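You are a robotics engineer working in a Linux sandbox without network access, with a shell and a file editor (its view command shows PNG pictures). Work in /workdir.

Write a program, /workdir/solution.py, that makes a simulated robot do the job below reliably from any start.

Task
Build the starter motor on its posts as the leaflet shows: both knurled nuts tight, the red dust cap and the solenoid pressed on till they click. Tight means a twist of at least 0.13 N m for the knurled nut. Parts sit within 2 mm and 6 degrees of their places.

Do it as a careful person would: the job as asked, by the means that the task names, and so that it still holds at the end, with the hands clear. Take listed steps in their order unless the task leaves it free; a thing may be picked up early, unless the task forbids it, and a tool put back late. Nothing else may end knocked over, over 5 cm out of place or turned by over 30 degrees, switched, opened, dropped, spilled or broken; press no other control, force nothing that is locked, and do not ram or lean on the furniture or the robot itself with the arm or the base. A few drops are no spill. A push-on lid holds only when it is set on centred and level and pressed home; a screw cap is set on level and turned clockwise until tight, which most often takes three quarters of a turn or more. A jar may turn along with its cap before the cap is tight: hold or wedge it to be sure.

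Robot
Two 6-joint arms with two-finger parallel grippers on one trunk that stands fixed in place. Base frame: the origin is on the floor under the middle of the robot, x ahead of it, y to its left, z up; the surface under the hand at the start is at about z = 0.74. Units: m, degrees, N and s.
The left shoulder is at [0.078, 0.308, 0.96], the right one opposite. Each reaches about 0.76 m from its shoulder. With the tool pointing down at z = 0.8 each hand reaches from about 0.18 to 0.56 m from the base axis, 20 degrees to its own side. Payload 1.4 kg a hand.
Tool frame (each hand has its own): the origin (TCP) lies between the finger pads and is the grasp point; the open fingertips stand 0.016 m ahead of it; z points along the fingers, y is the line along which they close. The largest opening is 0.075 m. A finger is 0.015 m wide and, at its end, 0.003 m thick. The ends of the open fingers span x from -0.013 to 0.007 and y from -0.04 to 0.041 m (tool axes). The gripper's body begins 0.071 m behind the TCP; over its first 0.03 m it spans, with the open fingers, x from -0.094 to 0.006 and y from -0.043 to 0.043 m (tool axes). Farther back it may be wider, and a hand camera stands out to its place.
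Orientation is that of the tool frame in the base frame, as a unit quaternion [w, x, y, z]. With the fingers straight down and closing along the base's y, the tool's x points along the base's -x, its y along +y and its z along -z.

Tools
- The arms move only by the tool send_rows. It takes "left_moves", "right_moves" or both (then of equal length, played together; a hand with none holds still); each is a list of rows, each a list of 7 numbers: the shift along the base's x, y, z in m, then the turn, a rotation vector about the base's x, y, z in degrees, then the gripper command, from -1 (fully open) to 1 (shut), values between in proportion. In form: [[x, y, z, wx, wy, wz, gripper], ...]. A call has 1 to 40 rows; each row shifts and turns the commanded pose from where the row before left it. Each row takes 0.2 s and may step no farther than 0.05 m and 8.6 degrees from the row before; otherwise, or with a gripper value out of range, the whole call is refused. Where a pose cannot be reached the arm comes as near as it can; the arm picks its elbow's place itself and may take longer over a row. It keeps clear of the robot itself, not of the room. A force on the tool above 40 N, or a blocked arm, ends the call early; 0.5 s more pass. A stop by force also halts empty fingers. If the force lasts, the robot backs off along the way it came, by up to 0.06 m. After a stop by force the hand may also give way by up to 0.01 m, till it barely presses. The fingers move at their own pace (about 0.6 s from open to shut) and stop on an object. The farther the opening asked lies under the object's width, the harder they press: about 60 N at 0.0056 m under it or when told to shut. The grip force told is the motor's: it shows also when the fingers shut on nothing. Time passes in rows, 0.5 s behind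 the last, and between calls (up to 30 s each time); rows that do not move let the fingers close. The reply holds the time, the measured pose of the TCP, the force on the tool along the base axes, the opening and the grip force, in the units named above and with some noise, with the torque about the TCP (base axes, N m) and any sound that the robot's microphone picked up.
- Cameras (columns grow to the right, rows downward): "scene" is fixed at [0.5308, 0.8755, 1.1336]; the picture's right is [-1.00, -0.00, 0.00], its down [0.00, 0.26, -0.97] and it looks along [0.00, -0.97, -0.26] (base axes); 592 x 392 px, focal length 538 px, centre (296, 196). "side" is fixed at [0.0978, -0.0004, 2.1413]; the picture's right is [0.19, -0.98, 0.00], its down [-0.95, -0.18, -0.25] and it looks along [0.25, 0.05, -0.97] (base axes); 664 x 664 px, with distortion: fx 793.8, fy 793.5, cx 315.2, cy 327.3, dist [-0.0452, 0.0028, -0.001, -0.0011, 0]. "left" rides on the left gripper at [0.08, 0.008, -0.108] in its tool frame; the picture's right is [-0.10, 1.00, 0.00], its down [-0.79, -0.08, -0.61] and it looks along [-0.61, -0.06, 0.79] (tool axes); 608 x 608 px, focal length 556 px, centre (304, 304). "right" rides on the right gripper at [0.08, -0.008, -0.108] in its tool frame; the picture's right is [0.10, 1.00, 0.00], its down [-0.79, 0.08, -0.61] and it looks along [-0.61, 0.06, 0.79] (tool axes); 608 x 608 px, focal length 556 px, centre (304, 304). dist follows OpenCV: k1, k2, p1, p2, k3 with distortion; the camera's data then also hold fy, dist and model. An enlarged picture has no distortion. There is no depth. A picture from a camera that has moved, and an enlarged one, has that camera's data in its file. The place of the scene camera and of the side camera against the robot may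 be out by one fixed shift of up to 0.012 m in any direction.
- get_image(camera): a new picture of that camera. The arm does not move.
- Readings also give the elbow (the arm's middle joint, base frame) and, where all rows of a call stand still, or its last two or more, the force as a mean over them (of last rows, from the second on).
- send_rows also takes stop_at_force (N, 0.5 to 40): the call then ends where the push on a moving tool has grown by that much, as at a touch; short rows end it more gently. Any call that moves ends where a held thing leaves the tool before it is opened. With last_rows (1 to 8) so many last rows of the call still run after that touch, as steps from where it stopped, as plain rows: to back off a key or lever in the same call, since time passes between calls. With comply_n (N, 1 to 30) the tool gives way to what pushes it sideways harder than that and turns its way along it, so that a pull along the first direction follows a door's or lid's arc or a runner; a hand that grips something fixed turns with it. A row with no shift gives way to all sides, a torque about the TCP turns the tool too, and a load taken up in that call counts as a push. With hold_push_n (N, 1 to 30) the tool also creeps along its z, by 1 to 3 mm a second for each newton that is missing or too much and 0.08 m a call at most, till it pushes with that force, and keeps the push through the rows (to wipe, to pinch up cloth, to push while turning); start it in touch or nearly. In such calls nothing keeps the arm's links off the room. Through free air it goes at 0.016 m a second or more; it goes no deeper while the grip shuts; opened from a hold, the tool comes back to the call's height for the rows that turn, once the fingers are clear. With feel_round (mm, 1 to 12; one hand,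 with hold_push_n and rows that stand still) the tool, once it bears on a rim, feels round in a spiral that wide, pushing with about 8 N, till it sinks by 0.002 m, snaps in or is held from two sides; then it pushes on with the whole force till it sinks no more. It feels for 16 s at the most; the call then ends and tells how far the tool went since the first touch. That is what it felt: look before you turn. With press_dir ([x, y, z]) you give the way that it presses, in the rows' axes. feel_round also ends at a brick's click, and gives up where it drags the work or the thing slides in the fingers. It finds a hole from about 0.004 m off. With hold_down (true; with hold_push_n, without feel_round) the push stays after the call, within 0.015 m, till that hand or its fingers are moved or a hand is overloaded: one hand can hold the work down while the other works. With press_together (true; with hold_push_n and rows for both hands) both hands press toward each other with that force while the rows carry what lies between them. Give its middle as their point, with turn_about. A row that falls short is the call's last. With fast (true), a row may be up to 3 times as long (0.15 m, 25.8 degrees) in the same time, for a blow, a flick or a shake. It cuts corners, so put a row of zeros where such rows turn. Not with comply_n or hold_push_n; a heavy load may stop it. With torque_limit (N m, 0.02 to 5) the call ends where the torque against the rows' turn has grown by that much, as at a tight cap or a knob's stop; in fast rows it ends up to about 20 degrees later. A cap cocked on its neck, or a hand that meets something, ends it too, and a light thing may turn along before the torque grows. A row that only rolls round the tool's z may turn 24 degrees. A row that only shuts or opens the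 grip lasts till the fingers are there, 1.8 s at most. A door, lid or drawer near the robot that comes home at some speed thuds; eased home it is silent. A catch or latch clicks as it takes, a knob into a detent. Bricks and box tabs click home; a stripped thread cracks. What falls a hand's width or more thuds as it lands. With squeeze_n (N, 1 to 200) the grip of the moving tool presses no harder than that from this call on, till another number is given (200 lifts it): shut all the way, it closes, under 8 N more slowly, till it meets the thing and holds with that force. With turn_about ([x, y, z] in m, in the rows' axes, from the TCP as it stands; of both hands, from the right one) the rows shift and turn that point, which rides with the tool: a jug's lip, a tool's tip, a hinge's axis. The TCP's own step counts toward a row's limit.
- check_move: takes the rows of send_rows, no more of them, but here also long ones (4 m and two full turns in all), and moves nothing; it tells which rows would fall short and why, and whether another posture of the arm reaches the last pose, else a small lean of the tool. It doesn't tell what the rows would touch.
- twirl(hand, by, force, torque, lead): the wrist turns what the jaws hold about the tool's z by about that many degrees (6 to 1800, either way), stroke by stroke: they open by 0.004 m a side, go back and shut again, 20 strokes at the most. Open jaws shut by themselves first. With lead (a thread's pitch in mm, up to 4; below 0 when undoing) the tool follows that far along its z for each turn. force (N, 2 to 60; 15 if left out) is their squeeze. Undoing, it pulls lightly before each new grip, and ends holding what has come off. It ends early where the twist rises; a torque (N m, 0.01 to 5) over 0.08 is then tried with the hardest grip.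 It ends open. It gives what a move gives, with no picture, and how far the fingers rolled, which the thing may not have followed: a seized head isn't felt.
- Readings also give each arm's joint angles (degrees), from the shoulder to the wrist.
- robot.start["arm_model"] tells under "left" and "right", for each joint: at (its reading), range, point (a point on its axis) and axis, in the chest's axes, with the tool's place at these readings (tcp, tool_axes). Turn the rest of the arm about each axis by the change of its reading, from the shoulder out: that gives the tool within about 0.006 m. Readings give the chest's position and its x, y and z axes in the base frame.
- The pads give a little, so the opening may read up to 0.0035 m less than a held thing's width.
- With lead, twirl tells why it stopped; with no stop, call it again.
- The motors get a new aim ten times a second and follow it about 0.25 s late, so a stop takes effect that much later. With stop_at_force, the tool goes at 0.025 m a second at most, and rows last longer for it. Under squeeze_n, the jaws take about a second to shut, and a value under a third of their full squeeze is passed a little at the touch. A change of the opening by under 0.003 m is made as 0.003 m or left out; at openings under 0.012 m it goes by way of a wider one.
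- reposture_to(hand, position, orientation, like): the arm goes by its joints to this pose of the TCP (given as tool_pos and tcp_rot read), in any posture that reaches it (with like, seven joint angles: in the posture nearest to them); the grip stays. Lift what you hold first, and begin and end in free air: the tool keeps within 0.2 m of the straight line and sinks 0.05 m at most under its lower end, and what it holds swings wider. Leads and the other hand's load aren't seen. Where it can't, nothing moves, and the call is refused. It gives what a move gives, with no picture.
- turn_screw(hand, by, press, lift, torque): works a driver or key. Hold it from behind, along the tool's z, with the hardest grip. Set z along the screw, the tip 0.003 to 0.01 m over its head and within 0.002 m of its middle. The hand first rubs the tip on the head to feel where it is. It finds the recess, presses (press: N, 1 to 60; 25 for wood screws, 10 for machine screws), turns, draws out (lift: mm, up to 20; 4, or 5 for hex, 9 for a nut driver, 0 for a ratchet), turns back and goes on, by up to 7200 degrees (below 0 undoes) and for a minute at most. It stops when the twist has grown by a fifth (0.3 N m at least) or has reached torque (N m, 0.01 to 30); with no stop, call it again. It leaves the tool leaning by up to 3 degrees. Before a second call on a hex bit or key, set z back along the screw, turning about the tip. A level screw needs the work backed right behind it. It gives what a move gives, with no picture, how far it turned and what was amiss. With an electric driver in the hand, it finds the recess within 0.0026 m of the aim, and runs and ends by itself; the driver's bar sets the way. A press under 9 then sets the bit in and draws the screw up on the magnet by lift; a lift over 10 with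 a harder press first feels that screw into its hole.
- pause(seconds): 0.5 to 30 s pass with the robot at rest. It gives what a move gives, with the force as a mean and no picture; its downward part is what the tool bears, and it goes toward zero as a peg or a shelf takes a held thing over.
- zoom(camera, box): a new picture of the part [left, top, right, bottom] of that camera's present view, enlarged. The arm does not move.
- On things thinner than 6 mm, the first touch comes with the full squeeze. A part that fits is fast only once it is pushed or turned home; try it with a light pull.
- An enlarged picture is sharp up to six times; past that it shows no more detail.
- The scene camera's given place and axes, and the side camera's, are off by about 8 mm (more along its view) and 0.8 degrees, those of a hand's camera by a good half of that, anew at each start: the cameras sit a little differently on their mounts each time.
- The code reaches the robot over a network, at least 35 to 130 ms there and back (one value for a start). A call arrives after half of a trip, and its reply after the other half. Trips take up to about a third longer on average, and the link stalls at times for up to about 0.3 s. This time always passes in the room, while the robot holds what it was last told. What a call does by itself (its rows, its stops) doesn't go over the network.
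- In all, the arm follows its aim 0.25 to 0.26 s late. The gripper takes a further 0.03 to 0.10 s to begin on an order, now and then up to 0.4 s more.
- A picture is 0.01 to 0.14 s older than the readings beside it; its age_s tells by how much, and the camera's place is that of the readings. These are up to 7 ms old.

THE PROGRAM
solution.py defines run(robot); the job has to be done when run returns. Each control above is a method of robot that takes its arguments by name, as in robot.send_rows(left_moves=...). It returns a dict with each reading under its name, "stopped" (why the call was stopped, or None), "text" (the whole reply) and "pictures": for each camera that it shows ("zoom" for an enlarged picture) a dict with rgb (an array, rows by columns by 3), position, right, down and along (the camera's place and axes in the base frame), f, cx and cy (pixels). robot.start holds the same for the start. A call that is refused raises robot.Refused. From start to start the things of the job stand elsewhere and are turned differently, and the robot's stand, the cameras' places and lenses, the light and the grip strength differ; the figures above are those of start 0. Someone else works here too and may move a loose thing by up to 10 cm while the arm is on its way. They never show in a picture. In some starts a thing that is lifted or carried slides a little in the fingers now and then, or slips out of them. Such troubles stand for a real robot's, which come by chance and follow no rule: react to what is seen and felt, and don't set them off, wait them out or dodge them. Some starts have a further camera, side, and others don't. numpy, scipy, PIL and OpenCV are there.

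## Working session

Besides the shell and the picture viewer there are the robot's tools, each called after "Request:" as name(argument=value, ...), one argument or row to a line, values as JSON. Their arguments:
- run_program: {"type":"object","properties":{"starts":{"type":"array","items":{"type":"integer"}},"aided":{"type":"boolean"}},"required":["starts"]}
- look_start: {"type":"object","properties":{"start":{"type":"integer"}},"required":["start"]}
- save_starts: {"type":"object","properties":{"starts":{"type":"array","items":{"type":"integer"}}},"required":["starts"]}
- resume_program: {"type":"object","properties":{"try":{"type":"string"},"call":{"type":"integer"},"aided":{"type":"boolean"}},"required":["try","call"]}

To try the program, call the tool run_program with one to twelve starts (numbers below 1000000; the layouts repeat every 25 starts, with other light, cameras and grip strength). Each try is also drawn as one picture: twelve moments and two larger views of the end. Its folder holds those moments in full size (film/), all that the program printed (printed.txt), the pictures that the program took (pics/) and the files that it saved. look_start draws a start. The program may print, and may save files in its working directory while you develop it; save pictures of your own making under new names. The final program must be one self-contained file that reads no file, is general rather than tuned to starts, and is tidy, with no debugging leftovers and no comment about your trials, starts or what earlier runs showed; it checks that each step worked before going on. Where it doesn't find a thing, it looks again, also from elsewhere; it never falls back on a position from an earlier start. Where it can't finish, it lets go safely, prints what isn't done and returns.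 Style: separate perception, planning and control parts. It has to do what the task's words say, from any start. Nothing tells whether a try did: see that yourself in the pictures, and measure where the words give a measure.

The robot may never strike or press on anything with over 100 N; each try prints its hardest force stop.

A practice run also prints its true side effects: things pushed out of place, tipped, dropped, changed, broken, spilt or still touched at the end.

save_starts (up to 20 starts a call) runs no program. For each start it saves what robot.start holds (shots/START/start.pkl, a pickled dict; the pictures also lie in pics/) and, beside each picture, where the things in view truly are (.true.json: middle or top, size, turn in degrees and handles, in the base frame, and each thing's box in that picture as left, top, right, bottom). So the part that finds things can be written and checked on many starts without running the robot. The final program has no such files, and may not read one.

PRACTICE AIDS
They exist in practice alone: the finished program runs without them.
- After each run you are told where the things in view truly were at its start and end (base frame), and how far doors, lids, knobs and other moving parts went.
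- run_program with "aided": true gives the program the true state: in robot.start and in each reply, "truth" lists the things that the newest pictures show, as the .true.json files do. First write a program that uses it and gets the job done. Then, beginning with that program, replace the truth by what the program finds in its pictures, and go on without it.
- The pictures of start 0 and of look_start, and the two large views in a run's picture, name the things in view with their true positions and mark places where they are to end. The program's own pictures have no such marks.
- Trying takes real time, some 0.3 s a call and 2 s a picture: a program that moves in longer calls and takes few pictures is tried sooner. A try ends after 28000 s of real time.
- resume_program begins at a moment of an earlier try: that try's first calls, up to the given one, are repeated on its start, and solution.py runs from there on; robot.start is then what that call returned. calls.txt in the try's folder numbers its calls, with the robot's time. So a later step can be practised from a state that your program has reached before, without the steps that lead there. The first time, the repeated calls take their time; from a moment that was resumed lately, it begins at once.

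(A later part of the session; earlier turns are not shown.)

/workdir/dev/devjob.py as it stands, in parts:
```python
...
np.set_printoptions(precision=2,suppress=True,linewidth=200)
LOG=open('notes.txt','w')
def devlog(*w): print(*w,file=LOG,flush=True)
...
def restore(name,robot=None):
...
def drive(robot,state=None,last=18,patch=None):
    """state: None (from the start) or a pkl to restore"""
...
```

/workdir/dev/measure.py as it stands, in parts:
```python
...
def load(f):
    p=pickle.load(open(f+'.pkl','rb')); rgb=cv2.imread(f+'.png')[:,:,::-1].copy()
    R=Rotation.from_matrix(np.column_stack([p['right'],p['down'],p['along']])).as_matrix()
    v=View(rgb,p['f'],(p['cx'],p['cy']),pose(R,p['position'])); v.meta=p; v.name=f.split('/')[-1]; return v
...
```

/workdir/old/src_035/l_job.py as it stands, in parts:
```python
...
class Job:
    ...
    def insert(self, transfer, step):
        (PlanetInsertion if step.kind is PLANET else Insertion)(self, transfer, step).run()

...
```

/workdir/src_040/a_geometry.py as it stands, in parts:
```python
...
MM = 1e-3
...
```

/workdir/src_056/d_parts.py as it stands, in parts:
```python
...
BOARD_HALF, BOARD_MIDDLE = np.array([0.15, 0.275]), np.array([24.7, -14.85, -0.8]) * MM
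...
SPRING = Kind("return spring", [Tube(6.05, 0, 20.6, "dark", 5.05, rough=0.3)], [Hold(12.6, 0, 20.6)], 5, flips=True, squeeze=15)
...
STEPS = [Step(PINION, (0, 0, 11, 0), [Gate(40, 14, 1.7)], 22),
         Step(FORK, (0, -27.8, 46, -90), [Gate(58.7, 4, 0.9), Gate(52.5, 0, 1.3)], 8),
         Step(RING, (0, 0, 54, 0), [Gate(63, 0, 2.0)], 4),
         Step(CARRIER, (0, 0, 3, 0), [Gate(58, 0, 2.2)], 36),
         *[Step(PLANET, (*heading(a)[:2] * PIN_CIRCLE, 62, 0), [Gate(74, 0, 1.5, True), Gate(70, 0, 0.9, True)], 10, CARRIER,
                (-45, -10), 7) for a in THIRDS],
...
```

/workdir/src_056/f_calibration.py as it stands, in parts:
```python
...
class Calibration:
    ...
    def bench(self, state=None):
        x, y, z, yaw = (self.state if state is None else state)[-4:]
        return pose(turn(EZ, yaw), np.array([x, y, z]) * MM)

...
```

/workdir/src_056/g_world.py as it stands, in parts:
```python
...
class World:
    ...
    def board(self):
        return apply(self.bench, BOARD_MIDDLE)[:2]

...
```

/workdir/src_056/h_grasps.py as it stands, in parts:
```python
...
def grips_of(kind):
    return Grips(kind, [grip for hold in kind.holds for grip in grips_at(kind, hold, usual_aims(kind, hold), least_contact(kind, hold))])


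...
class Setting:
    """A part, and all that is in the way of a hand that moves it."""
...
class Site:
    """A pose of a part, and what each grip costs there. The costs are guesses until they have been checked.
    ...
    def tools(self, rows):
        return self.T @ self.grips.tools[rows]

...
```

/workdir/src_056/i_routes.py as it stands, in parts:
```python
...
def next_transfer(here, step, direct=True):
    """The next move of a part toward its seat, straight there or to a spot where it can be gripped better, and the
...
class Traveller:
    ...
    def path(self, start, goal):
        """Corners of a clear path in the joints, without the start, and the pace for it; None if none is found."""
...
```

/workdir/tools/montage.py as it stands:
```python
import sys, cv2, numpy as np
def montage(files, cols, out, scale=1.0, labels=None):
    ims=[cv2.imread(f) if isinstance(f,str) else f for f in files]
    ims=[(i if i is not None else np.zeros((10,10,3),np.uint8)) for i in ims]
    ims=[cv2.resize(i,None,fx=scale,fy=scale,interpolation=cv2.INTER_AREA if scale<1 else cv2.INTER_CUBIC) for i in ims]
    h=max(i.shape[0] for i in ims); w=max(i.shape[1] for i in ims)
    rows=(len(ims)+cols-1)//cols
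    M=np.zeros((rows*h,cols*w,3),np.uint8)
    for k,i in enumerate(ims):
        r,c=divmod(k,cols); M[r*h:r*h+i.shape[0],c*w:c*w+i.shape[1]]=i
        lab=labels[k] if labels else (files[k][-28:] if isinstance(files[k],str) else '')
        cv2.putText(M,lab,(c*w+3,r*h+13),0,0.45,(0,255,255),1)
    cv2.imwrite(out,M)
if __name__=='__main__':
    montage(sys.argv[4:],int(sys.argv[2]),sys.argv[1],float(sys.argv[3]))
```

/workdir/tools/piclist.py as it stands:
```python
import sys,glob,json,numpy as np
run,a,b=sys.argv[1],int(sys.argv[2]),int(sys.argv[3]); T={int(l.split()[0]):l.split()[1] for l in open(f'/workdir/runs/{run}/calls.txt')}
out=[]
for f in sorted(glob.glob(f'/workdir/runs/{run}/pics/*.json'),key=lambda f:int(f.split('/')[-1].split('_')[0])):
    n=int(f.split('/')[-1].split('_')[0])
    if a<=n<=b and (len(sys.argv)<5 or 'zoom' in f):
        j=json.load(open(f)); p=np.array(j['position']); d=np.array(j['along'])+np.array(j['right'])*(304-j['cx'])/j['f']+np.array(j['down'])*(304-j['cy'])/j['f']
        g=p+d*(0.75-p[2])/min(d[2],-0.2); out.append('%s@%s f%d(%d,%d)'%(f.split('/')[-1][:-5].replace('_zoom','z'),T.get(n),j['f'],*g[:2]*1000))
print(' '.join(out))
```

```bash
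cd /workdir && python3 - <<'E'
import cv2,numpy as np
P='/workdir/runs/057_start113/pics/'
ims=[]
for n in (361,386,424,442,461,487,504,540,575,599,651,689,781,832,874,882,888,895,899):
    im=cv2.imread(P+'%d_zoom.png'%n)[225:385,225:385]; im=(255*(im/255.)**.6).astype(np.uint8); im=cv2.resize(im,(270,270),interpolation=cv2.INTER_CUBIC); cv2.putText(im,str(n),(3,14),0,.5,(0,255,255),1); ims.append(im)
im=cv2.imread(P+'930_zoom.png')[60:360,150:450]; ims.append(cv2.resize((255*(im/255.)**.7).astype(np.uint8),(270,270)))
cv2.imwrite('/workdir/scratch/m.jpg',np.vstack([np.hstack(ims[k:k+5]) for k in (0,5,10,15)]))
E
sed -n 1,140p src/j_arms.py
```

```text
from f_calibration import *
from i_routes import *

FRICTION = np.array([0.16, 0.48, 0.36, 0.25, 0.28, 0.22])
STIFFNESS = np.radians([75, 70, 75, 10.5, 10.5, 10.5])
STEP_SCATTER = np.array([0.16, 0.10, 0.11, 0.10, 0.09, 0.08])
BLOCKING_STRAIN = np.array([1.3, 1.8, 2.0, 4.0, 3.5, 3.0])
JOINT_SETS = np.array(list(itertools.product((False, True), repeat=6))[1:])
SHOULDER_JOINT = np.eye(6)[1]


class Stuck(Exception):
    """Something that was tried did not work out."""


class NoWay(Stuck):
    """An arm has no clear way to where it should go."""


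class BadGrip(Stuck):
    """A part can't be put in its place as the hand holds it."""


class Lost(Stuck):
    """A part has left the hand or the place where it was."""

    def __init__(self, kind, where, how):
        super().__init__(f"the {kind.name} {how}")
        self.kind, self.where = kind, where


def grip_value(opening):
    return float(np.clip(1 - 2 * opening / FULL_OPENING, -1, 1))


class Arm:
    """One arm: what it was told, what it reads, and what it holds.

    Each joint trails its aim by a bias and by its friction, on the side given by way. The orders sent lie beyond
    the aims by what the joints give under a force: the load's weight, less any push. lash tells on which side of its
    play the first joint lies. fix takes the calibrated tool pose to the true one as last seen near here. exit lists
    the points through which the tool gets back into free air."""

    def __init__(self, hand, reply):
        self.hand, self.grip, self.load = hand, -1.0, None
        self.q = joint_reading(reply, hand)
        self.aim, self.told, self.way = self.q.copy(), self.q.copy(), np.zeros(6)
        self.bias, self.friction = np.zeros(6), FRICTION.copy()
        self.lash, self.fix, self.push, self.astray, self.exit = 0.0, np.eye(4), 0.0, False, []
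        self.free_twists = []
        self.read(reply)

    def read(self, reply, passing=()):
        q = joint_reading(reply, self.hand)
        first = [self.q[0], *(p[0] for p in passing if abs(p[0] - q[0]) > 0.8), q[0]]
        for change in np.diff(first):
            self.lash = float(np.clip(self.lash + change * (abs(change) > 0.04) / USUAL_PLAY, -1, 1))
        self.q, self.width = q, reply[self.hand + "_width"]

    def hold(self, load):
        self.load, self.push, self.bias = load, 0.0, self.bias * (self.weight < 0.3)

    @property
    def weight(self):
        return self.load.kind.grams * 9.81e-3 if self.load else 0.0

    @property
    def posture(self):
        return Posture(self.hand, self.q, self.lash)

    @property
    def strain(self):
        """By how many degrees each joint is held back from its aim, beyond what is usual."""
        return self.aim - self.q - self.bias - self.way * self.friction

    def is_held_back(self, by):
        """Whether the joints are strained beyond the usual, so that the tool lags by a distance."""
        lag = jacobian(self.hand, self.q, arm_chain(self.hand, self.q)[0][:3, 3])[:3] @ self.strain
        return bool((np.abs(self.strain) > BLOCKING_STRAIN).any() and np.linalg.norm(lag) > by)

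    def learn_trail(self, before):
        """Learns from how the joints have come to rest after a move through free air."""
        surprise = np.clip(self.strain, -0.8, 0.8) * (np.abs(self.q - before) > 0.15)
        self.bias = np.clip(self.bias + 0.3 * surprise, -1.5, 1.5)
        self.friction = np.clip(self.friction + 0.17 * surprise * self.way, 0.5 * FRICTION, 2.2 * FRICTION)

    def give(self, q, force):
        """By how many degrees the joints give way to a force on the middle of what the hand holds."""
        point = apply(arm_chain(self.hand, q)[0], self.load.middle if self.load else EZ * 0.012)
        return np.degrees(force @ jacobian(self.hand, q, point)[:3]) / STIFFNESS

    def order_for(self, aim):
        return aim + self.give(aim, EZ * (self.weight - self.push))

    def slack_aim(self):
        """An aim that urges the joints on less, so that a jolt leaves the arm where it is."""
        way, self.way = self.way, np.zeros(6)
        return self.aim - way * 0.7 * FRICTION

    def aims_along(self, joints):
        """Aims that take the joints through some angles. Joints that needn't move keep their aims."""
        aim, anchor, aims = self.aim.copy(), self.q.copy(), []
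        for q in joints:
            moved = np.abs(q - anchor) > 0.1
            self.way[moved], anchor[moved] = np.sign(q - anchor)[moved], q[moved]
            aim[moved] = (q + self.bias + self.way * self.friction)[moved]
            aims.append(aim.copy())
        return aims

    def aim_after(self, step):
        """The aim for a small step of some joints. A joint that goes on the same way is always urged further."""
        way = np.sign(step)
        change = self.q + step + self.bias + way * self.friction - self.aim
        change = way * np.maximum(way * change, np.maximum(0.6 * np.abs(step), 0.12))
        self.way = np.where(step != 0, way, self.way)
        return self.aim + change


class Rig:
    """Moves the arms, in true coordinates."""

    def __init__(self, robot, calibration):
        self.robot, self.calibration, self.reply = robot, calibration, robot.start
        self.arms, self.heard = {hand: Arm(hand, robot.start) for hand in HANDS}, ""

    def tool(self, hand):
        arm = self.arms[hand]
        return arm.fix @ self.calibration.tool(arm.posture)

    def joints(self, hand):
        return self.arms[hand].q + self.calibration.offsets(hand, self.arms[hand].q)

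    def readings_at(self, hand, joints, lash=0.0):
        return np.array([q - self.calibration.offsets(hand, q, lash) for q in joints])

    def bodies(self, hand):
        """A hand as shapes, with what it holds."""
        arm, tool = self.arms[hand], self.tool(hand)
        held = [(arm.load.kind.shape, tool @ arm.load.T)] if arm.load else []
        return gripper_bodies(tool, arm.width) + held
```

View /workdir/scratch/m.jpg

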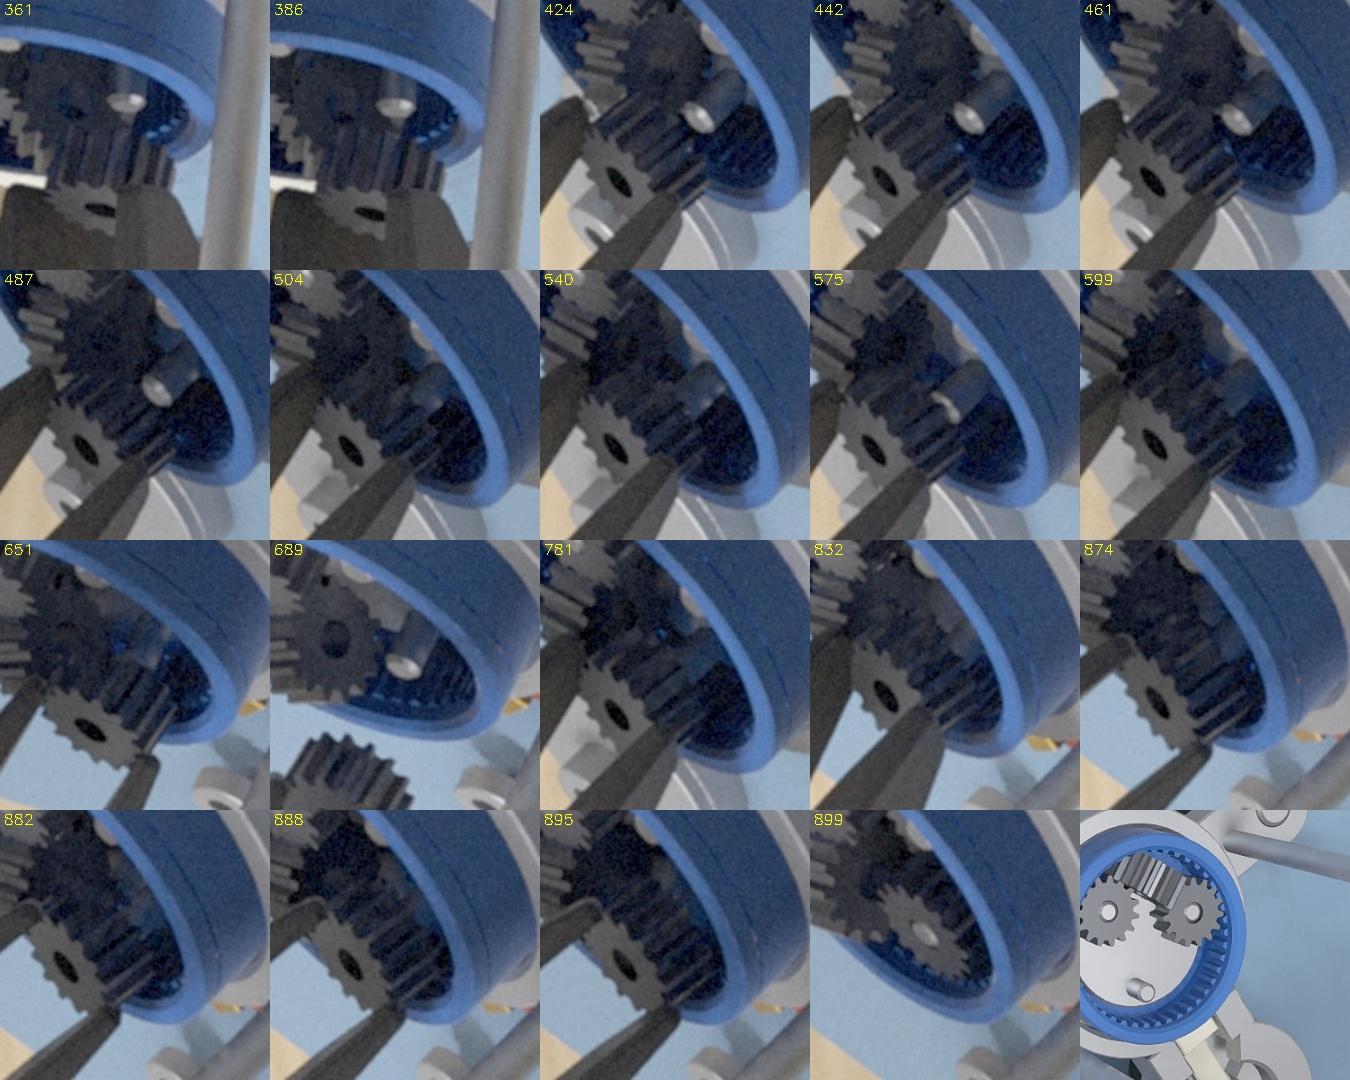

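```bash
cd /workdir && sed -n 164,272p src/j_arms.py
```

```text
    def play(self, aims, pace=1.0, rest=0, free=False, grip=None, **options):
        """Takes the arms through their lists of aims together.

        rest is the number of still rows after the move, and grip their grip; free says that nothing is touched."""
        before = {hand: self.arms[hand].q for hand in aims}
        rows = {}
        for hand, corners in aims.items():
            arm = self.arms[hand]
            tools, orders = [arm_chain(hand, arm.told)[0]], [arm.order_for(aim) for aim in corners]
            for a, b in zip([arm.told, *orders], orders):
                tools += joint_steps(hand, a, b, 0.048 * pace, 8.4 * pace)[1]
            tools = inv(ARM_STANDS[hand]) @ np.array(tools)
            rows[hand] = [[*(b[:3, 3] - a[:3, 3]).tolist(), *np.degrees(rotvec(b[:3, :3] @ a[:3, :3].T)).tolist(), arm.grip]
                          for a, b in zip(tools, tools[1:])]
            arm.aim, arm.told = corners[-1], orders[-1]
        count = max(map(len, rows.values())) + rest
        for hand in rows:
            self.arms[hand].grip = self.arms[hand].grip if grip is None else grip
            rows[hand] += [[0.0] * 6 + [self.arms[hand].grip]] * (count - len(rows[hand]))
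        for first in range(0, count, 40):
            try:
                reply = self.robot.send_rows(**{hand + "_moves": rows[hand][first:first + 40] for hand in rows}, **options)
            except self.robot.Refused as refusal:
                reply = {**self.reply, "stopped": str(refusal), "heard": ""}
            trouble = reply["stopped"] or any(words in reply["text"] for words in ("out of reach", "leant on"))
            self.heard += reply.get("heard") or ""
            self.take_reply(reply, aims if trouble or first + 40 >= count else None)
            for hand, arm in self.arms.items():
                lost = arm.load if arm.load and arm.width < max(0.35 * arm.load.width, arm.load.width - 9 * MM) else None
                if lost or (hand in aims and arm.load and "left the tool" in str(trouble)):
                    lost, arm.load = arm.load, None
                    self.rebase(hand)
                    raise Lost(lost.kind, apply(self.tool(hand), lost.middle), "has left the hand")
            if trouble:
                for hand in aims:
                    self.rebase(hand)
                note("stopped", text=[line for line in reply["text"].split("\n") if "stopped" in line or "out of reach" in line or "leant" in line])
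                raise Stuck("a move was cut short")
        for hand in aims if free else ():
            arm = self.arms[hand]
            if arm.is_held_back(17 * MM):
                note("blocked", strain=arm.strain)
                arm.way = np.zeros(6)
                self.play({hand: [arm.q.copy()]})
                raise Stuck("the hand has met something")
            if not arm.is_held_back(8 * MM):
                arm.learn_trail(before[hand])

    def travel(self, paths, pace=1.0):
        """Follows paths of true joint angles through free air."""
        for hand in paths:
            self.arms[hand].fix, self.arms[hand].exit = np.eye(4), []
            if self.arms[hand].astray:
                self.resync(hand)
        self.play({hand: self.arms[hand].aims_along(self.readings_at(hand, path)) for hand, path in paths.items()}, pace, rest=2, free=True)

    def motor_angles(self, hand, tools):
        """The readings at which the tool is at some true poses."""
        arm = self.arms[hand]
        joints = solve_joints(hand, inv(arm.fix) @ np.array(tools))[0]
        lash = np.clip(arm.lash + (joints[-1, 0] - self.joints(hand)[0]) / USUAL_PLAY, -1, 1)
        return np.clip(self.readings_at(hand, joints, lash), JOINT_LOW - 1, JOINT_HIGH + 1)

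    def follow(self, hand, tools, **options):
        self.play({hand: self.arms[hand].aims_along(self.motor_angles(hand, tools))}, **options)

    def go_straight(self, hand, goal, stride=0.02, **options):
        """Moves the tool along a line, by a stride a row."""
        start = self.tool(hand)
        distance, angle = gap(start, goal)
        shares = np.linspace(0, 1, int(max(distance / stride, angle / 6)) + 2)[1:]
        self.follow(hand, [blend(start, goal, s) for s in shares], **options)

    def step_joints(self, hand, step, **options):
        self.play({hand: [self.arms[hand].aim_after(step)]}, **options)

    def miss(self, hand, goal, point, tolerances):
        """How far a point of the tool is from where a goal pose has it, and the tool's turn, in tolerances."""
        tool = self.tool(hand)
        return motion_between(tool, goal, apply(tool, point)) / in_metres(tolerances)

    def is_within(self, hand, goal, point, tolerances):
        x, y, z, *turns = self.miss(hand, goal, point, tolerances)
        return max(math.hypot(x, y), abs(z), np.linalg.norm(turns)) < 1

    def settle(self, hand, goal, point, tolerances, tries=5):
        """Brings the tool to a pose within tolerances (mm and degrees, base axes), moving as few joints as it can."""
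        for _ in range(tries):
            if self.is_within(hand, goal, point, tolerances):
                return True
            arm = self.arms[hand]
            rates = jacobian(hand, self.joints(hand), apply(self.calibration.tool(arm.posture), point))
            step = surest_step(rates / in_metres(tolerances)[:, None], self.miss(hand, goal, point, tolerances), arm.way)
            self.step_joints(hand, step, rest=1 + int(np.abs(step).max() > 0.6), free=True)
        return self.is_within(hand, goal, point, tolerances)

    def set_opening(self, hand, opening):
        self.arms[hand].grip = grip_value(opening)
        self.play({hand: [self.arms[hand].aim]})

    def let_go(self, hand, opening):
        arm = self.arms[hand]
        arm.hold(None)
        arm.grip = grip_value(opening)
        self.play({hand: [arm.slack_aim()]}, rest=1)

    def shut(self, hand, squeeze):
        self.play({hand: [self.arms[hand].slack_aim()]}, rest=1, grip=1.0, squeeze_n=squeeze)
```

```bash
cd /workdir && cat runs/0[45]*/printed.txt | grep -o "the [a-z ]* has left the hand" | sed 's/.*since //' | sort | uniq -c | sort -rn; ls -d runs/0[45]*/ | wc -l; for r in runs/0[45]*/; do n=$(grep -c "left the hand" $r/printed.txt); [ $n -gt 0 ] && echo -n "$(basename $r):$(grep -o "the [a-z ]* has left the hand" $r/printed.txt | awk '{printf "%s,",$2}') "; done; echo; grep -B4 "planet gear has left the hand" runs/0[45]*/notes.txt | cut -c6-170 | sed 's/notes.txt//' | head -120
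```

```text
     11 the planet gear has left the hand
      6 the solenoid has left the hand
      3 the pinion drive has left the hand
      3 the gear cover plate has left the hand
      3 the brush plate has left the hand
      1 the solenoid plunger has left the hand
      1 the planet carrier has left the hand
      1 the field frame has left the hand
124
046_start49:gear, 046_start53:brush, 046_start59:planet, 049_start59:solenoid, 049_start71:pinion, 049_start78:brush, 049_start79:planet, 049_start84:gear,solenoid, 050_start75:pinion, 052_start103:planet,planet, 052_start109:planet, 052_start111:solenoid, 052_start92:gear,solenoid, 052_start95:planet,solenoid, 054_start1:solenoid, 054_start6:planet,planet, 054_start9:pinion,planet, 056_start24:solenoid, 056_start49:brush, 057_start113:planet, 057_start115:planet, 057_start118:planet, 057_start121:field, 
040_start12/-154 431.1 locate score [0.73] n [112] moved [-1.22  0.13  0.13  0.59  0.57 -0.1 ] paint 0.82
040_start12/-155 434.9 touch before -0.3374632971874236 error -0.4249122003431305 strain [ 0.    0.52  0.31 -0.43  0.21  0.14]
040_start12/-156 443.2 at grip miss [-0.3   0.48 -0.6   0.16 -0.03  0.69]
040_start12/-157 445.2 shut width 0.0138 miss [ 0.08 -0.53 -0.62 -0.09 -0.09  0.72]
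040_start12/:158 452.6 TROUBLE trouble the planet gear has left the hand

043_start25/-138 455.5 locate score [0.88] n [217] moved [ 1.36 -0.75  0.33 -0.06  0.7   3.56] paint 0.78
043_start25/-139 459.5 touch before -0.9431542144927585 error -1.11403358515616 strain [-0.09  0.69 -0.11  0.18 -0.07  0.2 ]
043_start25/-140 465.8 at grip miss [-0.69  0.25  0.28  0.14 -0.1   0.  ]
043_start25/-141 467.8 shut width 0.0138 miss [ 0.71 -0.03  0.06 -0.01 -0.5  -0.05]
043_start25/:142 474.3 TROUBLE trouble the planet gear has left the hand

043_start27/-134 365.5 == kind planet gear hand left cost 2.7 tilt 0.0 lift 0.0 direct False
043_start27/-135 379.3 locate score [0.85] n [211] moved [-0.92 -0.78  0.35  0.31 -0.69 -8.36] paint 0.84
043_start27/-136 382.1 at grip miss [ 0.77  0.17 -0.91  0.1  -0.1  -0.02]
043_start27/-137 384.0 shut width 0.0139 miss [-1.06  1.22 -1.14  0.33  0.37 -0.07]
043_start27/:138 385.1 TROUBLE trouble the planet gear has left the hand

043_start27/-151 454.6 locate score [0.87] n [224] moved [0.01 1.03 0.34 0.4  0.55 4.19] paint 0.79
043_start27/-152 458.5 touch before -0.7947086033105455 error -0.8767578675987764 strain [ 0.06  0.44  0.5  -0.96  0.04 -0.07]
043_start27/-153 460.6 at grip miss [-0.07 -0.11 -0.33 -0.17  0.11 -0.24]
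043_start27/-154 462.6 shut width 0.0137 miss [-0.38  0.06 -0.06 -0.32  0.24 -0.34]
043_start27/:155 467.7 TROUBLE trouble the planet gear has left the hand

045_start64/-172 513.7 locate score [0.84] n [220] moved [-2.42 -0.72  0.2  -0.37  0.75  1.63] paint 0.83
045_start64/-173 517.6 touch before -0.4016922737709594 error -0.4055913846564563 strain [ 0.1   0.68 -0.52  0.28  0.58 -0.03]
045_start64/-174 526.1 at grip miss [ 0.18  0.27  0.06  0.44 -0.01 -0.43]
045_start64/-175 528.0 shut width 0.0136 miss [-0.53  1.32 -2.19  0.52 -0.08 -0.45]
045_start64/:176 529.1 TROUBLE trouble the planet gear has left the hand

049_start79/-177 526.7 at grip miss [-0.39  0.33  0.22 -0.04 -0.65  0.11]
049_start79/-178 528.5 shut width 0.014 miss [-0.38  0.8   0.13 -0.02 -0.65  0.11]
049_start79/-179 529.5 lifted lag 2.023795986610238 strain [-0.01 -0.25  0.28  0.18  0.06  0.12]
049_start79/-180 530.5 lifted lag 2.289771197817452 strain [ 0.02 -0.22  0.34  0.16  0.04  0.2 ]
049_start79/:181 532.8 TROUBLE trouble the planet gear has left the hand

054_start6/-177 500.3 load score [0.81 0.83] n [154 160] anchors [0.83 0.77] moved [-0.16  0.61 -1.71 -1.42 -0.84  8.43]
054_start6/-178 500.3 miss miss [-1.32 -1.26 -7.01  1.75  0.65 -0.6 ] foot [ 2.18  0.97 83.51]
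054_start6/-179 502.6 load score [0.8  0.75] n [154 160] anchors [0.8  0.76] moved [ 0.01 -0.05 -0.02 -0.59  0.01 -0.05]
054_start6/-180 502.6 miss miss [ 0.74 -0.15  0.83  1.84 -0.12 -0.23] foot [ 0.11 -0.13 75.67]
054_start6/:181 504.1 TROUBLE trouble the planet gear has left the hand

054_start6/-197 593.0 at grip miss [ 0.19 -0.19  0.17  0.15  0.38  0.21]
054_start6/-198 595.0 shut width 0.0139 miss [0.06 0.08 0.16 0.2  0.42 0.14]
054_start6/-199 596.0 lifted lag 2.3913296641529804 strain [0.05 0.02 0.13 0.38 0.02 0.35]
054_start6/-200 597.0 lifted lag 1.1620631917633562 strain [ 0.08  0.25 -0.27  0.51  0.02  0.33]
054_start6/:201 603.5 TROUBLE trouble the planet gear has left the hand

054_start9/-196 638.6 lifted lag 1.9079055663191111 strain [ 0.07 -0.49  0.44 -0.13 -0.16 -0.08]
054_start9/-197 639.6 lifted lag 1.2426588317114786 strain [ 0.1  -0.06  0.15 -0.06 -0.19 -0.07]
054_start9/-198 657.8 load score [0.76 0.76] n [162 153] anchors [0.81 0.74] moved [-0.04  0.56 -1.59  1.16 -1.79 14.97]
054_start9/-199 657.8 miss miss [-0.66 -2.35 -4.65 -0.56  0.49  0.91] foot [ 1.4   2.04 81.15]
054_start9/:200 660.4 TROUBLE trouble the planet gear has left the hand
```

```bash
cd /workdir && ls -d runs/*start{23,48,73,98} 2>/dev/null; grep -h "== kind return spring" runs/*start{23,48,73,98}/notes.txt 2>/dev/null; cat > scratch/t_sp.py <<'E'
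from t_route import *
import glob
for f in sorted(glob.glob('/workdir/runs/*start[2479][38]/s16.pkl')):
    if int(f.split('start')[1].split('/')[0])%25!=23: continue
    job=restore(f); devnote.HOOK[0]=lambda *a,**k:None; w=job.world; st=STEPS[16]
    th=next(t for t in w.loose if t.kind is SPRING); print(f,th.middle/MM,th.T[:3,2],th.score,w.bench[:3,3]/MM,(w.board[0]-BOARD_HALF[0])/MM,[(t.kind.name,(t.middle/MM).round()) for t in w.loose])
    t0=time.time(); tr,c=next_transfer(Site(Setting(w,th),th.T),st); print(tr and (tr.hand,tr.cost,tr.take.cost,tr.source.grips is grips_of(SPRING),tr.source.tools(tr.take.index)[:3,2]),time.time()-t0)
E
cd scratch; python3 t_sp.py; cd ..; python3 tools/piclist.py 057_start123 830 1100 z | sed 's/@[0-9.None]* / /g' | fold -w 230
```

```text
runs/040_start23
runs/041_start48
runs/045_start73
runs/050_start98
388 1253.7 == kind return spring hand left cost 2.3 tilt -3.3707281457159866 lift 0.0 direct True
413 1331.8 == kind return spring hand left cost 3.0 tilt -7.88053399263697 lift 0.0 direct True
426 1382.1 == kind return spring hand left cost 3.7 tilt -7.88053399263697 lift 0.0 direct True
508 1706.8 == kind return spring hand left cost 4.5 tilt -13.604890956244247 lift 0.0 direct True
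422 1311.2 == kind return spring hand left cost 3.1 tilt -21.837553798252912 lift 0.0 direct True
/workdir/runs/040_start23/s16.pkl [338.3   40.27 764.62] [0. 0. 1.] 0.4379495659386926 [321.38  57.74 755.12] 196.14573975708228 [('solenoid', array([ 335., -182.,  775.])), ('return spring', array([338.,  40., 765.]))]
None 9.575869798660278
/workdir/runs/041_start48/s16.pkl [175.13 -60.68 750.98] [-0.  0.  1.] 0.5294831598970942 [320.95  57.49 753.48] 195.70907700397686 [('solenoid', array([ 334., -181.,  774.])), ('return spring', array([175., -61., 751.]))]
('left', np.float64(2.3565147760001444), np.float64(1.4773019860591003), False, array([-0.14, -0.  , -0.99])) 1.0439205169677734
/workdir/runs/045_start73/s16.pkl [173.55 -59.25 752.43] [-0. -0.  1.] 0.7279427174768057 [320.02  57.39 754.93] 194.78194418981002 [('solenoid', array([ 334., -183.,  775.])), ('return spring', array([174., -59., 752.]))]
None 0.6359450817108154
839z f1563(623,324) 849z f1563(624,324) 854z f1341(226,154) 866z f781(307,-23) 867z f1850(401,103) 870z f1850(401,103) 877z f1802(451,186) 883z f1612(319,-31) 897z f2225(156,413) 899z f2225(155,402) 901z f2225(144,333) 903z f2225(
144,333) 907z f1624(319,-31) 916z f2225(138,200) 918z f2225(137,203) 920z f2225(139,197) 922z f2225(143,196) 926z f1621(319,-31) 937z f2225(148,183) 940z f2225(136,157) 942z f2225(145,272) 945z f2225(145,272) 949z f1608(319,-31) 9
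60z f2225(146,211) 963z f2225(137,173) 965z f2225(145,169) 967z f2225(137,172) 971z f1603(320,-31) 986z f2225(147,187) 988z f2225(142,187) 996z f2225(193,262) 998z f2225(193,261) 1002z f1613(320,-31) 1021z f2225(137,184) 1023z f22
25(147,181) 1032z f2225(136,172) 1035z f2225(146,203)
```

```bash
cd /workdir && python3 - <<'E'
import cv2,numpy as np,glob,json
P='/workdir/runs/057_start123/pics/'
ims=[]
X=np.array([0.181,-0.062,0.751])
for f in sorted(glob.glob(P+'*t.json'),key=lambda f:int(f.split('/')[-1].split('_')[0])):
    n=int(f.split('/')[-1].split('_')[0])
    if not(n<110 or n>880): continue
    j=json.load(open(f)); d=X-j['position']; z=d@j['along']
    u,v=j['cx']+j['f']*(d@j['right'])/z,j['cy']+j['f']*(d@j['down'])/z
    if z>0 and 10<u<598 and 10<v<420:
        im=cv2.copyMakeBorder(cv2.imread(f[:-4]+'png'),80,80,80,80,cv2.BORDER_CONSTANT)[int(v):int(v)+160,int(u):int(u)+160]; im=(255*(im/255.)**.7).astype(np.uint8); im=cv2.resize(im,(270,270),interpolation=cv2.INTER_CUBIC); cv2.putText(im,str(n),(3,14),0,.5,(0,255,255),1); ims.append(im)
ims=ims[:11]
for n in (897,901,916,937,996,1032):
    im=cv2.imread(P+'%d_zoom.png'%n); im=cv2.resize((255*(im/255.)**.7).astype(np.uint8),(270,270));cv2.putText(im,str(n),(3,14),0,.5,(0,255,255),1); ims.append(im)
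ims=(ims+[0*ims[0]]*5)[:15]
cv2.imwrite('/workdir/scratch/m.jpg',np.vstack([np.hstack(ims[k:k+5]) for k in (0,5,10)]))
E
sed -n 1,41p src/l_survey.py; sed -n 70,100p src/l_survey.py; sed -n 126,224p src/l_survey.py
```

```text
from k_sight import *

CELL = 2.5 * MM
LEAST_CREDIT, CLEAR_CREDIT = 0.3, 0.52
# Parts are looked for in this order. Those of one tier may look alike, and compete for what is seen.
TIERS = ([FRAME], [ARMATURE, CAP], [SOLENOID, RING, BRUSH_PLATE], [BRACKET, COVER, PINION], [CARRIER, PLUNGER, FORK],
         [NUT, PLANET, SPRING])
KEY_PAINTS = {kind: kind.shape.paints[:1] for kind in KINDS} | {ARMATURE: ["copper"], PINION: ["brass", "dark"], SOLENOID: ["brass", "black"]}
# Parts that look much the same when they are turned end for end about a point at some height of their axis.
TURNING_HEIGHTS = {kind: kind.height / 2 for kind in (NUT, CAP, RING)} | {PINION: 24.25 * MM}


def board_from_afar(view):
    """The middle of the board as a fixed camera shows it."""
    xs, ys = np.meshgrid(np.arange(0.1, 0.8, 0.004), np.arange(-0.45, 0.5, 0.004), indexing="ij")
    points = np.dstack([xs, ys, 0 * xs + TABLE_HEIGHT + BOARD_THICKNESS])
    pixels = view.project(points).astype(np.float32)
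    top = cv2.remap(view.rgb, pixels[..., 0], pixels[..., 1], cv2.INTER_LINEAR).astype(float) + 10
    blueness = top[..., 2] / top[..., 0] * (top[..., 1] > 55)
    blue = (blueness > min(1.25, 0.88 * np.percentile(blueness, 90))).astype(np.float32)
    cover = cv2.GaussianBlur(cv2.blur(blue, (137, 75), borderType=cv2.BORDER_CONSTANT), (0, 0), 3)
    return points.reshape(-1, 3)[cover.argmax()]


def housing_from_afar(view):
    starts, near = [], board_from_afar(view)
    for yaw in range(0, 360, 10):
        T = pose(turn(EZ, yaw), near)
        merit, shift = slide_search(HOUSING, T, view, 70, grain=1.5, most=200)
        starts.append((merit, slid(T, view, shift, apply(T, HOUSING.middle))))
    starts.sort(key=lambda start: -start[0])
    return max((fit_pose(HOUSING, T, [view], stiffness(40, (1, 1, 8)), slack=5) for _, T in starts[:4]),
               key=lambda fit: fit.score)


def coverage(view, points, bodies):
    """How well a view shows what is at some points, from 0 to 1."""
    shown = cv2.erode(open_map(view, bodies), np.ones((25, 25), np.uint8), borderValue=0)
    return look_up(shown, view, points) * np.minimum(0.45 / np.linalg.norm(points - view.eye, axis=-1), 1) ** 2



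class Evidence:
    """How far some views agree that each cell of a space above the table holds the key paint of a kind."""

    def __init__(self, kind, views, masks, area, table):
        self.corner = np.r_[area[0], table - 3 * CELL]
        self.size = np.r_[(area[1] - area[0]) / CELL, (2 * kind.shape.radius + BOARD_THICKNESS) / CELL + 6].astype(int)
        sums = np.zeros((*self.size[::-1], 2), np.float32)
        for view, mask in zip(views, masks):
            image = np.max([paint_map(view, paint) for paint in KEY_PAINTS[kind]], 0)
            image = cv2.blur(np.dstack([np.minimum(image, mask), mask]), (2, 2), anchor=(0, 0))
            lens = np.array([[view.f, 0, view.centre[0] - SHRINK], [0, view.f, view.centre[1] - SHRINK], [0, 0, SHRINK]])
            projection = lens @ inv(view.camera)[:3] @ pose(np.eye(3) * CELL, self.corner)
            for k, layer in enumerate(sums):
                layer += cv2.warpPerspective(image, np.c_[projection[:, :2], projection[:, 2:] @ [k, 1]], tuple(self.size[:2].tolist()),
                                             flags=cv2.WARP_INVERSE_MAP | cv2.INTER_NEAREST)
        self.cells = np.ascontiguousarray((sums[..., 0] / (sums[..., 1] + 100)).T)

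    def at(self, middles, offsets):
        """For each of some middles the mean evidence at some offsets from it."""
        cells = ((middles[:, None] - self.corner + offsets) / CELL + 0.5).astype(np.int32)
        return self.cells.take(np.ravel_multi_index(cells.T, self.size, mode="clip")).mean(0)

    def spots(self, world, reach):
        """Places on the table within some reach of which there is something, but for those behind the leaflet's foot."""
        found = cv2.dilate((self.cells[:, :, 3:].max(2) > 0.45).astype(np.uint8), np.ones((2 * int(reach / CELL) + 1,) * 2, np.uint8))
        spots = np.argwhere(found) * CELL + self.corner[:2]
        x, y, _ = apply(inv(world.leaflet), np.c_[spots, spots[:, 0]]).T
        return spots[(x < 0) | (np.abs(y) > 0.215)]


def resting_places(world, kind, spots):
    """Attitudes of a part, each with the places of its middle at which it could rest so: level, or off the board's edge."""
    local = (spots - world.board) @ world.bench[:2, :2]
    for R in attitudes(kind):
        table, board = rest_heights(world, kind.shape, R, spots)
        yield R, np.c_[spots, np.maximum(table, board)][world.on_board(spots, 5 * MM) | (board < table + 4 * MM)]
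        for axis, side in itertools.product((0, 1), (-1, 1)):
            outward, beyond = world.bench[:3, axis] * side, local[:, axis] * side - BOARD_HALF[axis]
            within = kind.shape.radius if kind is CARRIER else 4 * MM
            near = spots[(beyond > -within) & (beyond < kind.shape.radius) & (np.abs(local[:, 1 - axis]) < BOARD_HALF[1 - axis] + 10 * MM)]
            if len(near) and (R[2, 2] > 0.9 and kind.stands or R[2, 2] < -0.9 and not kind.period or abs(R[:, 2] @ outward) > 0.3):
                for leaning in (turn(cross(EZ, outward), tilt) @ R for tilt in (13, 20, 28, 38)):
                    table, board = rest_heights(world, kind.shape, leaning, near)
                    yield leaning, np.c_[near, np.maximum(table, board)][np.abs(board - table + MM) < 3 * MM]


@functools.lru_cache(256)
def telling_points(kind, up):
    """Points, from its middle, at which a part shows its key paint when a direction of it is up, and points round those."""
    shape = Shape([solid for solid in kind.shape.solids if getattr(solid, "paint", None) in KEY_PAINTS[kind]])
    inside, outside = shape.bulk(), shape.bulk(3.0, 6.0)
    if KEY_PAINTS[kind][0] in ("steel", "copper", "brown"):
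        inside = shape.bulk(-2.0, 0.0, 600)
        inside = inside[np.isinf(kind.shape.cast(shape.middle + up, inside + np.array(up) * 3 * MM)[0])]
        outside = outside[np.argsort(np.linalg.norm(outside[:, None] - inside, axis=2).min(1))[:100]]
    return [np.random.default_rng(0).permutation(points)[:40] - kind.shape.middle for points in (inside, outside)]


def likely_places(world, kind, evidence, count, breadth):
    """Yields the places where a part would fill the evidence best, each with the ways in which it could lie there.

    A way is an attitude, places for the part's middle, and how well it would fill the evidence at each."""
    shape, ways = kind.shape, []
    for R, middles in resting_places(world, kind, evidence.spots(world, shape.radius / 3)):
        inside, outside = (points @ R.T for points in telling_points(kind, tuple(R[2].round())))
        for some, least in ((3, 0.12), (9, 0.25)):
            middles = middles[evidence.at(middles, inside[:some]) > least]
        if len(middles):
            ways.append((R, middles, evidence.at(middles, inside) - 0.85 * evidence.at(middles, outside)))
    for _ in range(count if ways else 0):
        _, middles, merits = max(ways, key=lambda way: way[2].max())
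        middle, best, here = middles[merits.argmax()], merits.max(), []
        if best < 0.06:
            return
        for R, middles, merits in ways:
            distances = np.linalg.norm(middles - middle, axis=1)
            near = (distances < 0.4 * breadth * shape.radius + 4 * MM) & (merits > 0.4 * best - 0.05)
            if near.any():
                here.append((R, middles[near], merits[near]))
            merits[distances < 0.8 * shape.radius] = -1
        yield sorted(here, key=lambda way: -way[2].max() - 0.1 * (way[0][2, 2] > 0.999))[:30 * breadth ** 2]


def way_poses(shape, R, middles):
    poses = np.tile(pose(R), (len(middles), 1, 1))
    poses[:, :3, 3] = middles - R @ shape.middle
    return poses


def likeliest_ways(shape, ways, views, occluders, count=5):
    """Those poses among some ways of lying whose edges some views bear out best, and how well they do."""
    starts = []
    for R, middles, merits in ways:
        poses = way_poses(shape, R, middles)
        edges = [seen_edges(shape, poses[merits.argmax()], view, occluders, 80) for view in views]
        borne = sum(pose_merits(shape, poses, view, some, 1.6) for view, some in zip(views, edges))
        merits = borne / (sum(len(some[0]) for some in edges) + 20) + 0.25 * merits
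        starts.append((merits.max(), poses[merits.argmax()]))
    starts.sort(key=lambda start: -start[0])
    return starts[0][0], [T for _, T in starts[:count] + [start for start in starts[count:] if start[1][2, 2] > 0.999][:2]]


def best_views(shape, T, views, masks, count=3):
    """Those views that show the most of a shape, from different sides."""
    points, middle = apply(T, shape.bulk(count=50)), apply(T, shape.middle)
    shares = np.array([look_up(mask, view, points).mean() for view, mask in zip(views, masks)])
    merits = shares ** 2 / np.sqrt([view.pixel_size(middle) for view in views])
    lines = np.array([unit(view.eye - middle) for view in views])
    chosen = []
    while len(chosen) < count and shares[merits.argmax()] > 0.3 and merits.max() > 0:
        chosen.append(merits.argmax())
        merits *= np.clip(0.5 + np.linalg.norm(lines - lines[chosen[-1]], axis=1), 0, 1)
        merits[chosen[-1]] = 0
    return [views[k] for k in chosen]


def other_ways(kind, T):
    """Poses that differ from one only in ways that hardly show: turned about the axis, or end for end."""
    turns = spins(wrap(np.arange(0, kind.period, 12), kind.period)) if kind.period and kind is not FORK else np.eye(4)[None]
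    if kind in TURNING_HEIGHTS:
        turns = np.concatenate([turns, pose(turn(EX, 180), EZ * 2 * TURNING_HEIGHTS[kind]) @ turns])
    return T @ turns


def refined(kind, T, views, occluders, prior):
    """The best fit of a part among the ways in which it may lie where it was found. The way given wins a close call."""
    if kind is FRAME:
        return fit_part(kind, T, views, prior, occluders, 1.5)
    given, *others = other_ways(kind, T)
```

View /workdir/scratch/m.jpg

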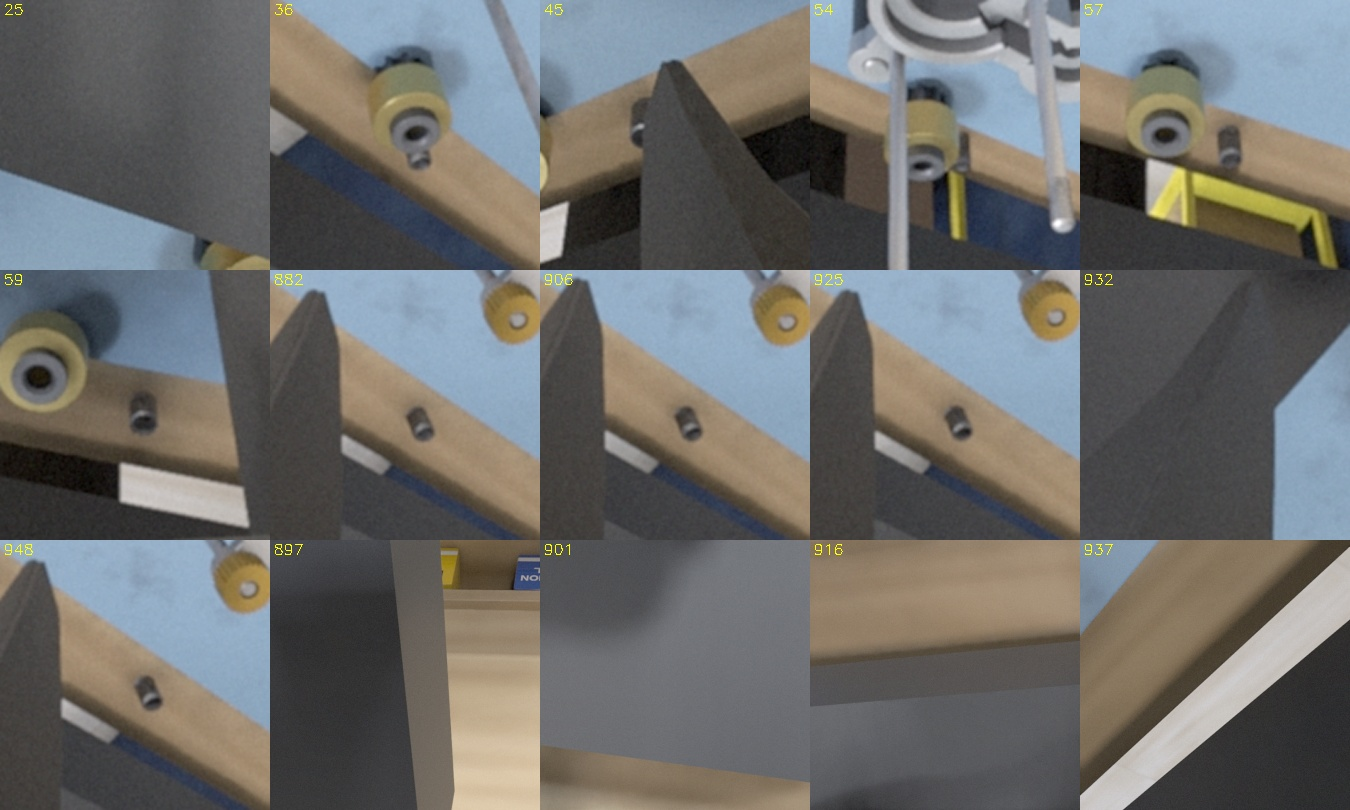

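```bash
cd /workdir && cat > solution.py <<'E'
import sys
sys.path.insert(0, '/workdir/dev')
from devjob import drive
def run(robot):
    drive(robot, last=0)
E
```

```text
(no output)
```

Request:
run_program(
  starts=[123,115],
)

```text
start 123: the program ran to its end; ended at 119 s after 55 calls; force stops 0; side effects: none; picture: runs/058_start123/film.png
truly, at the start (base frame, m): pinion drive middle [0.209, -0.015, 0.773], turned -96.0 degrees; shift fork middle [0.471, -0.092, 0.76], turned -67.0 degrees; ring gear middle [0.205, 0.281, 0.762], turned 114.0 degrees; planet carrier middle [0.513, -0.233, 0.773], turned -159.0 degrees; planet gear middle [0.276, -0.293, 0.744], turned 125.0 degrees; planet gear middle [0.421, 0.156, 0.756], turned -126.0 degrees; planet gear middle [0.461, 0.02, 0.756], turned 164.0 degrees; gear cover plate middle [0.534, 0.158, 0.746], turned -15.0 degrees; starter armature middle [0.342, 0.346, 0.791], turned -58.0 degrees; field frame middle [0.53, 0.353, 0.77], turned -41.0 degrees; brush plate middle [0.354, 0.175, 0.759], turned -90.0 degrees; end bracket middle [0.362, 0.265, 0.764], turned -88.0 degrees; solenoid plunger middle [0.222, 0.159, 0.774], turned 73.0 degrees; return spring middle [0.181, -0.062, 0.751], turned 150.0 degrees; knurled nut middle [0.481, -0.173, 0.758], turned 62.0 degrees; knurled nut middle [0.274, -0.128, 0.758], turned 24.0 degrees
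truly, at the end (base frame, m): pinion drive middle [0.209, -0.015, 0.773], turned -96.0 degrees; shift fork middle [0.471, -0.092, 0.76], turned -67.0 degrees; ring gear middle [0.205, 0.281, 0.762], turned 114.0 degrees; planet carrier middle [0.513, -0.233, 0.773], turned -159.0 degrees; planet gear middle [0.276, -0.293, 0.744], turned 125.0 degrees; planet gear middle [0.421, 0.156, 0.756], turned -126.0 degrees; planet gear middle [0.461, 0.02, 0.756], turned 164.0 degrees; gear cover plate middle [0.534, 0.158, 0.746], turned -15.0 degrees; starter armature middle [0.342, 0.346, 0.791], turned -58.0 degrees; field frame middle [0.53, 0.353, 0.77], turned -41.0 degrees; brush plate middle [0.354, 0.175, 0.759], turned -90.0 degrees; end bracket middle [0.362, 0.265, 0.764], turned -88.0 degrees; solenoid plunger middle [0.222, 0.159, 0.774], turned 73.0 degrees; return spring middle [0.181, -0.062, 0.751], turned 150.0 degrees; knurled nut middle [0.481, -0.173, 0.758], turned 62.0 degrees; knurled nut middle [0.274, -0.128, 0.758], turned 24.0 degrees

start 115: the program ran to its end; ended at 144 s after 58 calls; force stops 0; side effects: none; picture: runs/058_start115/film.png
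truly, at the start (base frame, m): pinion drive middle [0.47, -0.082, 0.773], turned -152.0 degrees; shift fork middle [0.686, 0.321, 0.748], turned 111.0 degrees; ring gear middle [0.381, 0.282, 0.762], turned 43.0 degrees; planet carrier middle [0.688, -0.191, 0.773], turned -166.0 degrees; planet gear middle [0.348, 0.017, 0.747], turned -90.0 degrees; planet gear middle [0.345, -0.214, 0.744], turned 135.0 degrees; planet gear middle [0.333, -0.118, 0.744], turned -66.0 degrees; gear cover plate middle [0.327, 0.201, 0.751], turned -3.0 degrees; starter armature middle [0.552, 0.41, 0.791], turned 49.0 degrees; field frame middle [0.705, 0.13, 0.77], turned 87.0 degrees; brush plate middle [0.478, 0.214, 0.759], turned 176.0 degrees; end bracket middle [0.497, 0.318, 0.764], turned -90.0 degrees; solenoid plunger middle [0.323, -0.04, 0.762], turned -135.0 degrees; return spring middle [0.318, 0.082, 0.751], turned -21.0 degrees; knurled nut middle [0.402, -0.09, 0.758], turned 71.0 degrees; knurled nut middle [0.368, 0.092, 0.758], turned 3.0 degrees
truly, at the end (base frame, m): pinion drive middle [0.47, -0.082, 0.773], turned -152.0 degrees; shift fork middle [0.686, 0.321, 0.748], turned 111.0 degrees; ring gear middle [0.381, 0.282, 0.762], turned 43.0 degrees; planet carrier middle [0.688, -0.191, 0.773], turned -166.0 degrees; planet gear middle [0.348, 0.017, 0.747], turned -90.0 degrees; planet gear middle [0.345, -0.214, 0.744], turned 135.0 degrees; planet gear middle [0.333, -0.118, 0.744], turned -66.0 degrees; gear cover plate middle [0.327, 0.201, 0.751], turned -3.0 degrees; starter armature middle [0.552, 0.41, 0.791], turned 49.0 degrees; field frame middle [0.705, 0.13, 0.77], turned 87.0 degrees; brush plate middle [0.478, 0.214, 0.759], turned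 176.0 degrees; end bracket middle [0.497, 0.318, 0.764], turned -90.0 degrees; solenoid plunger middle [0.323, -0.04, 0.762], turned -135.0 degrees; return spring middle [0.318, 0.082, 0.751], turned -21.0 degrees; knurled nut middle [0.402, -0.09, 0.758], turned 71.0 degrees; knurled nut middle [0.368, 0.092, 0.758], turned 3.0 degrees
```

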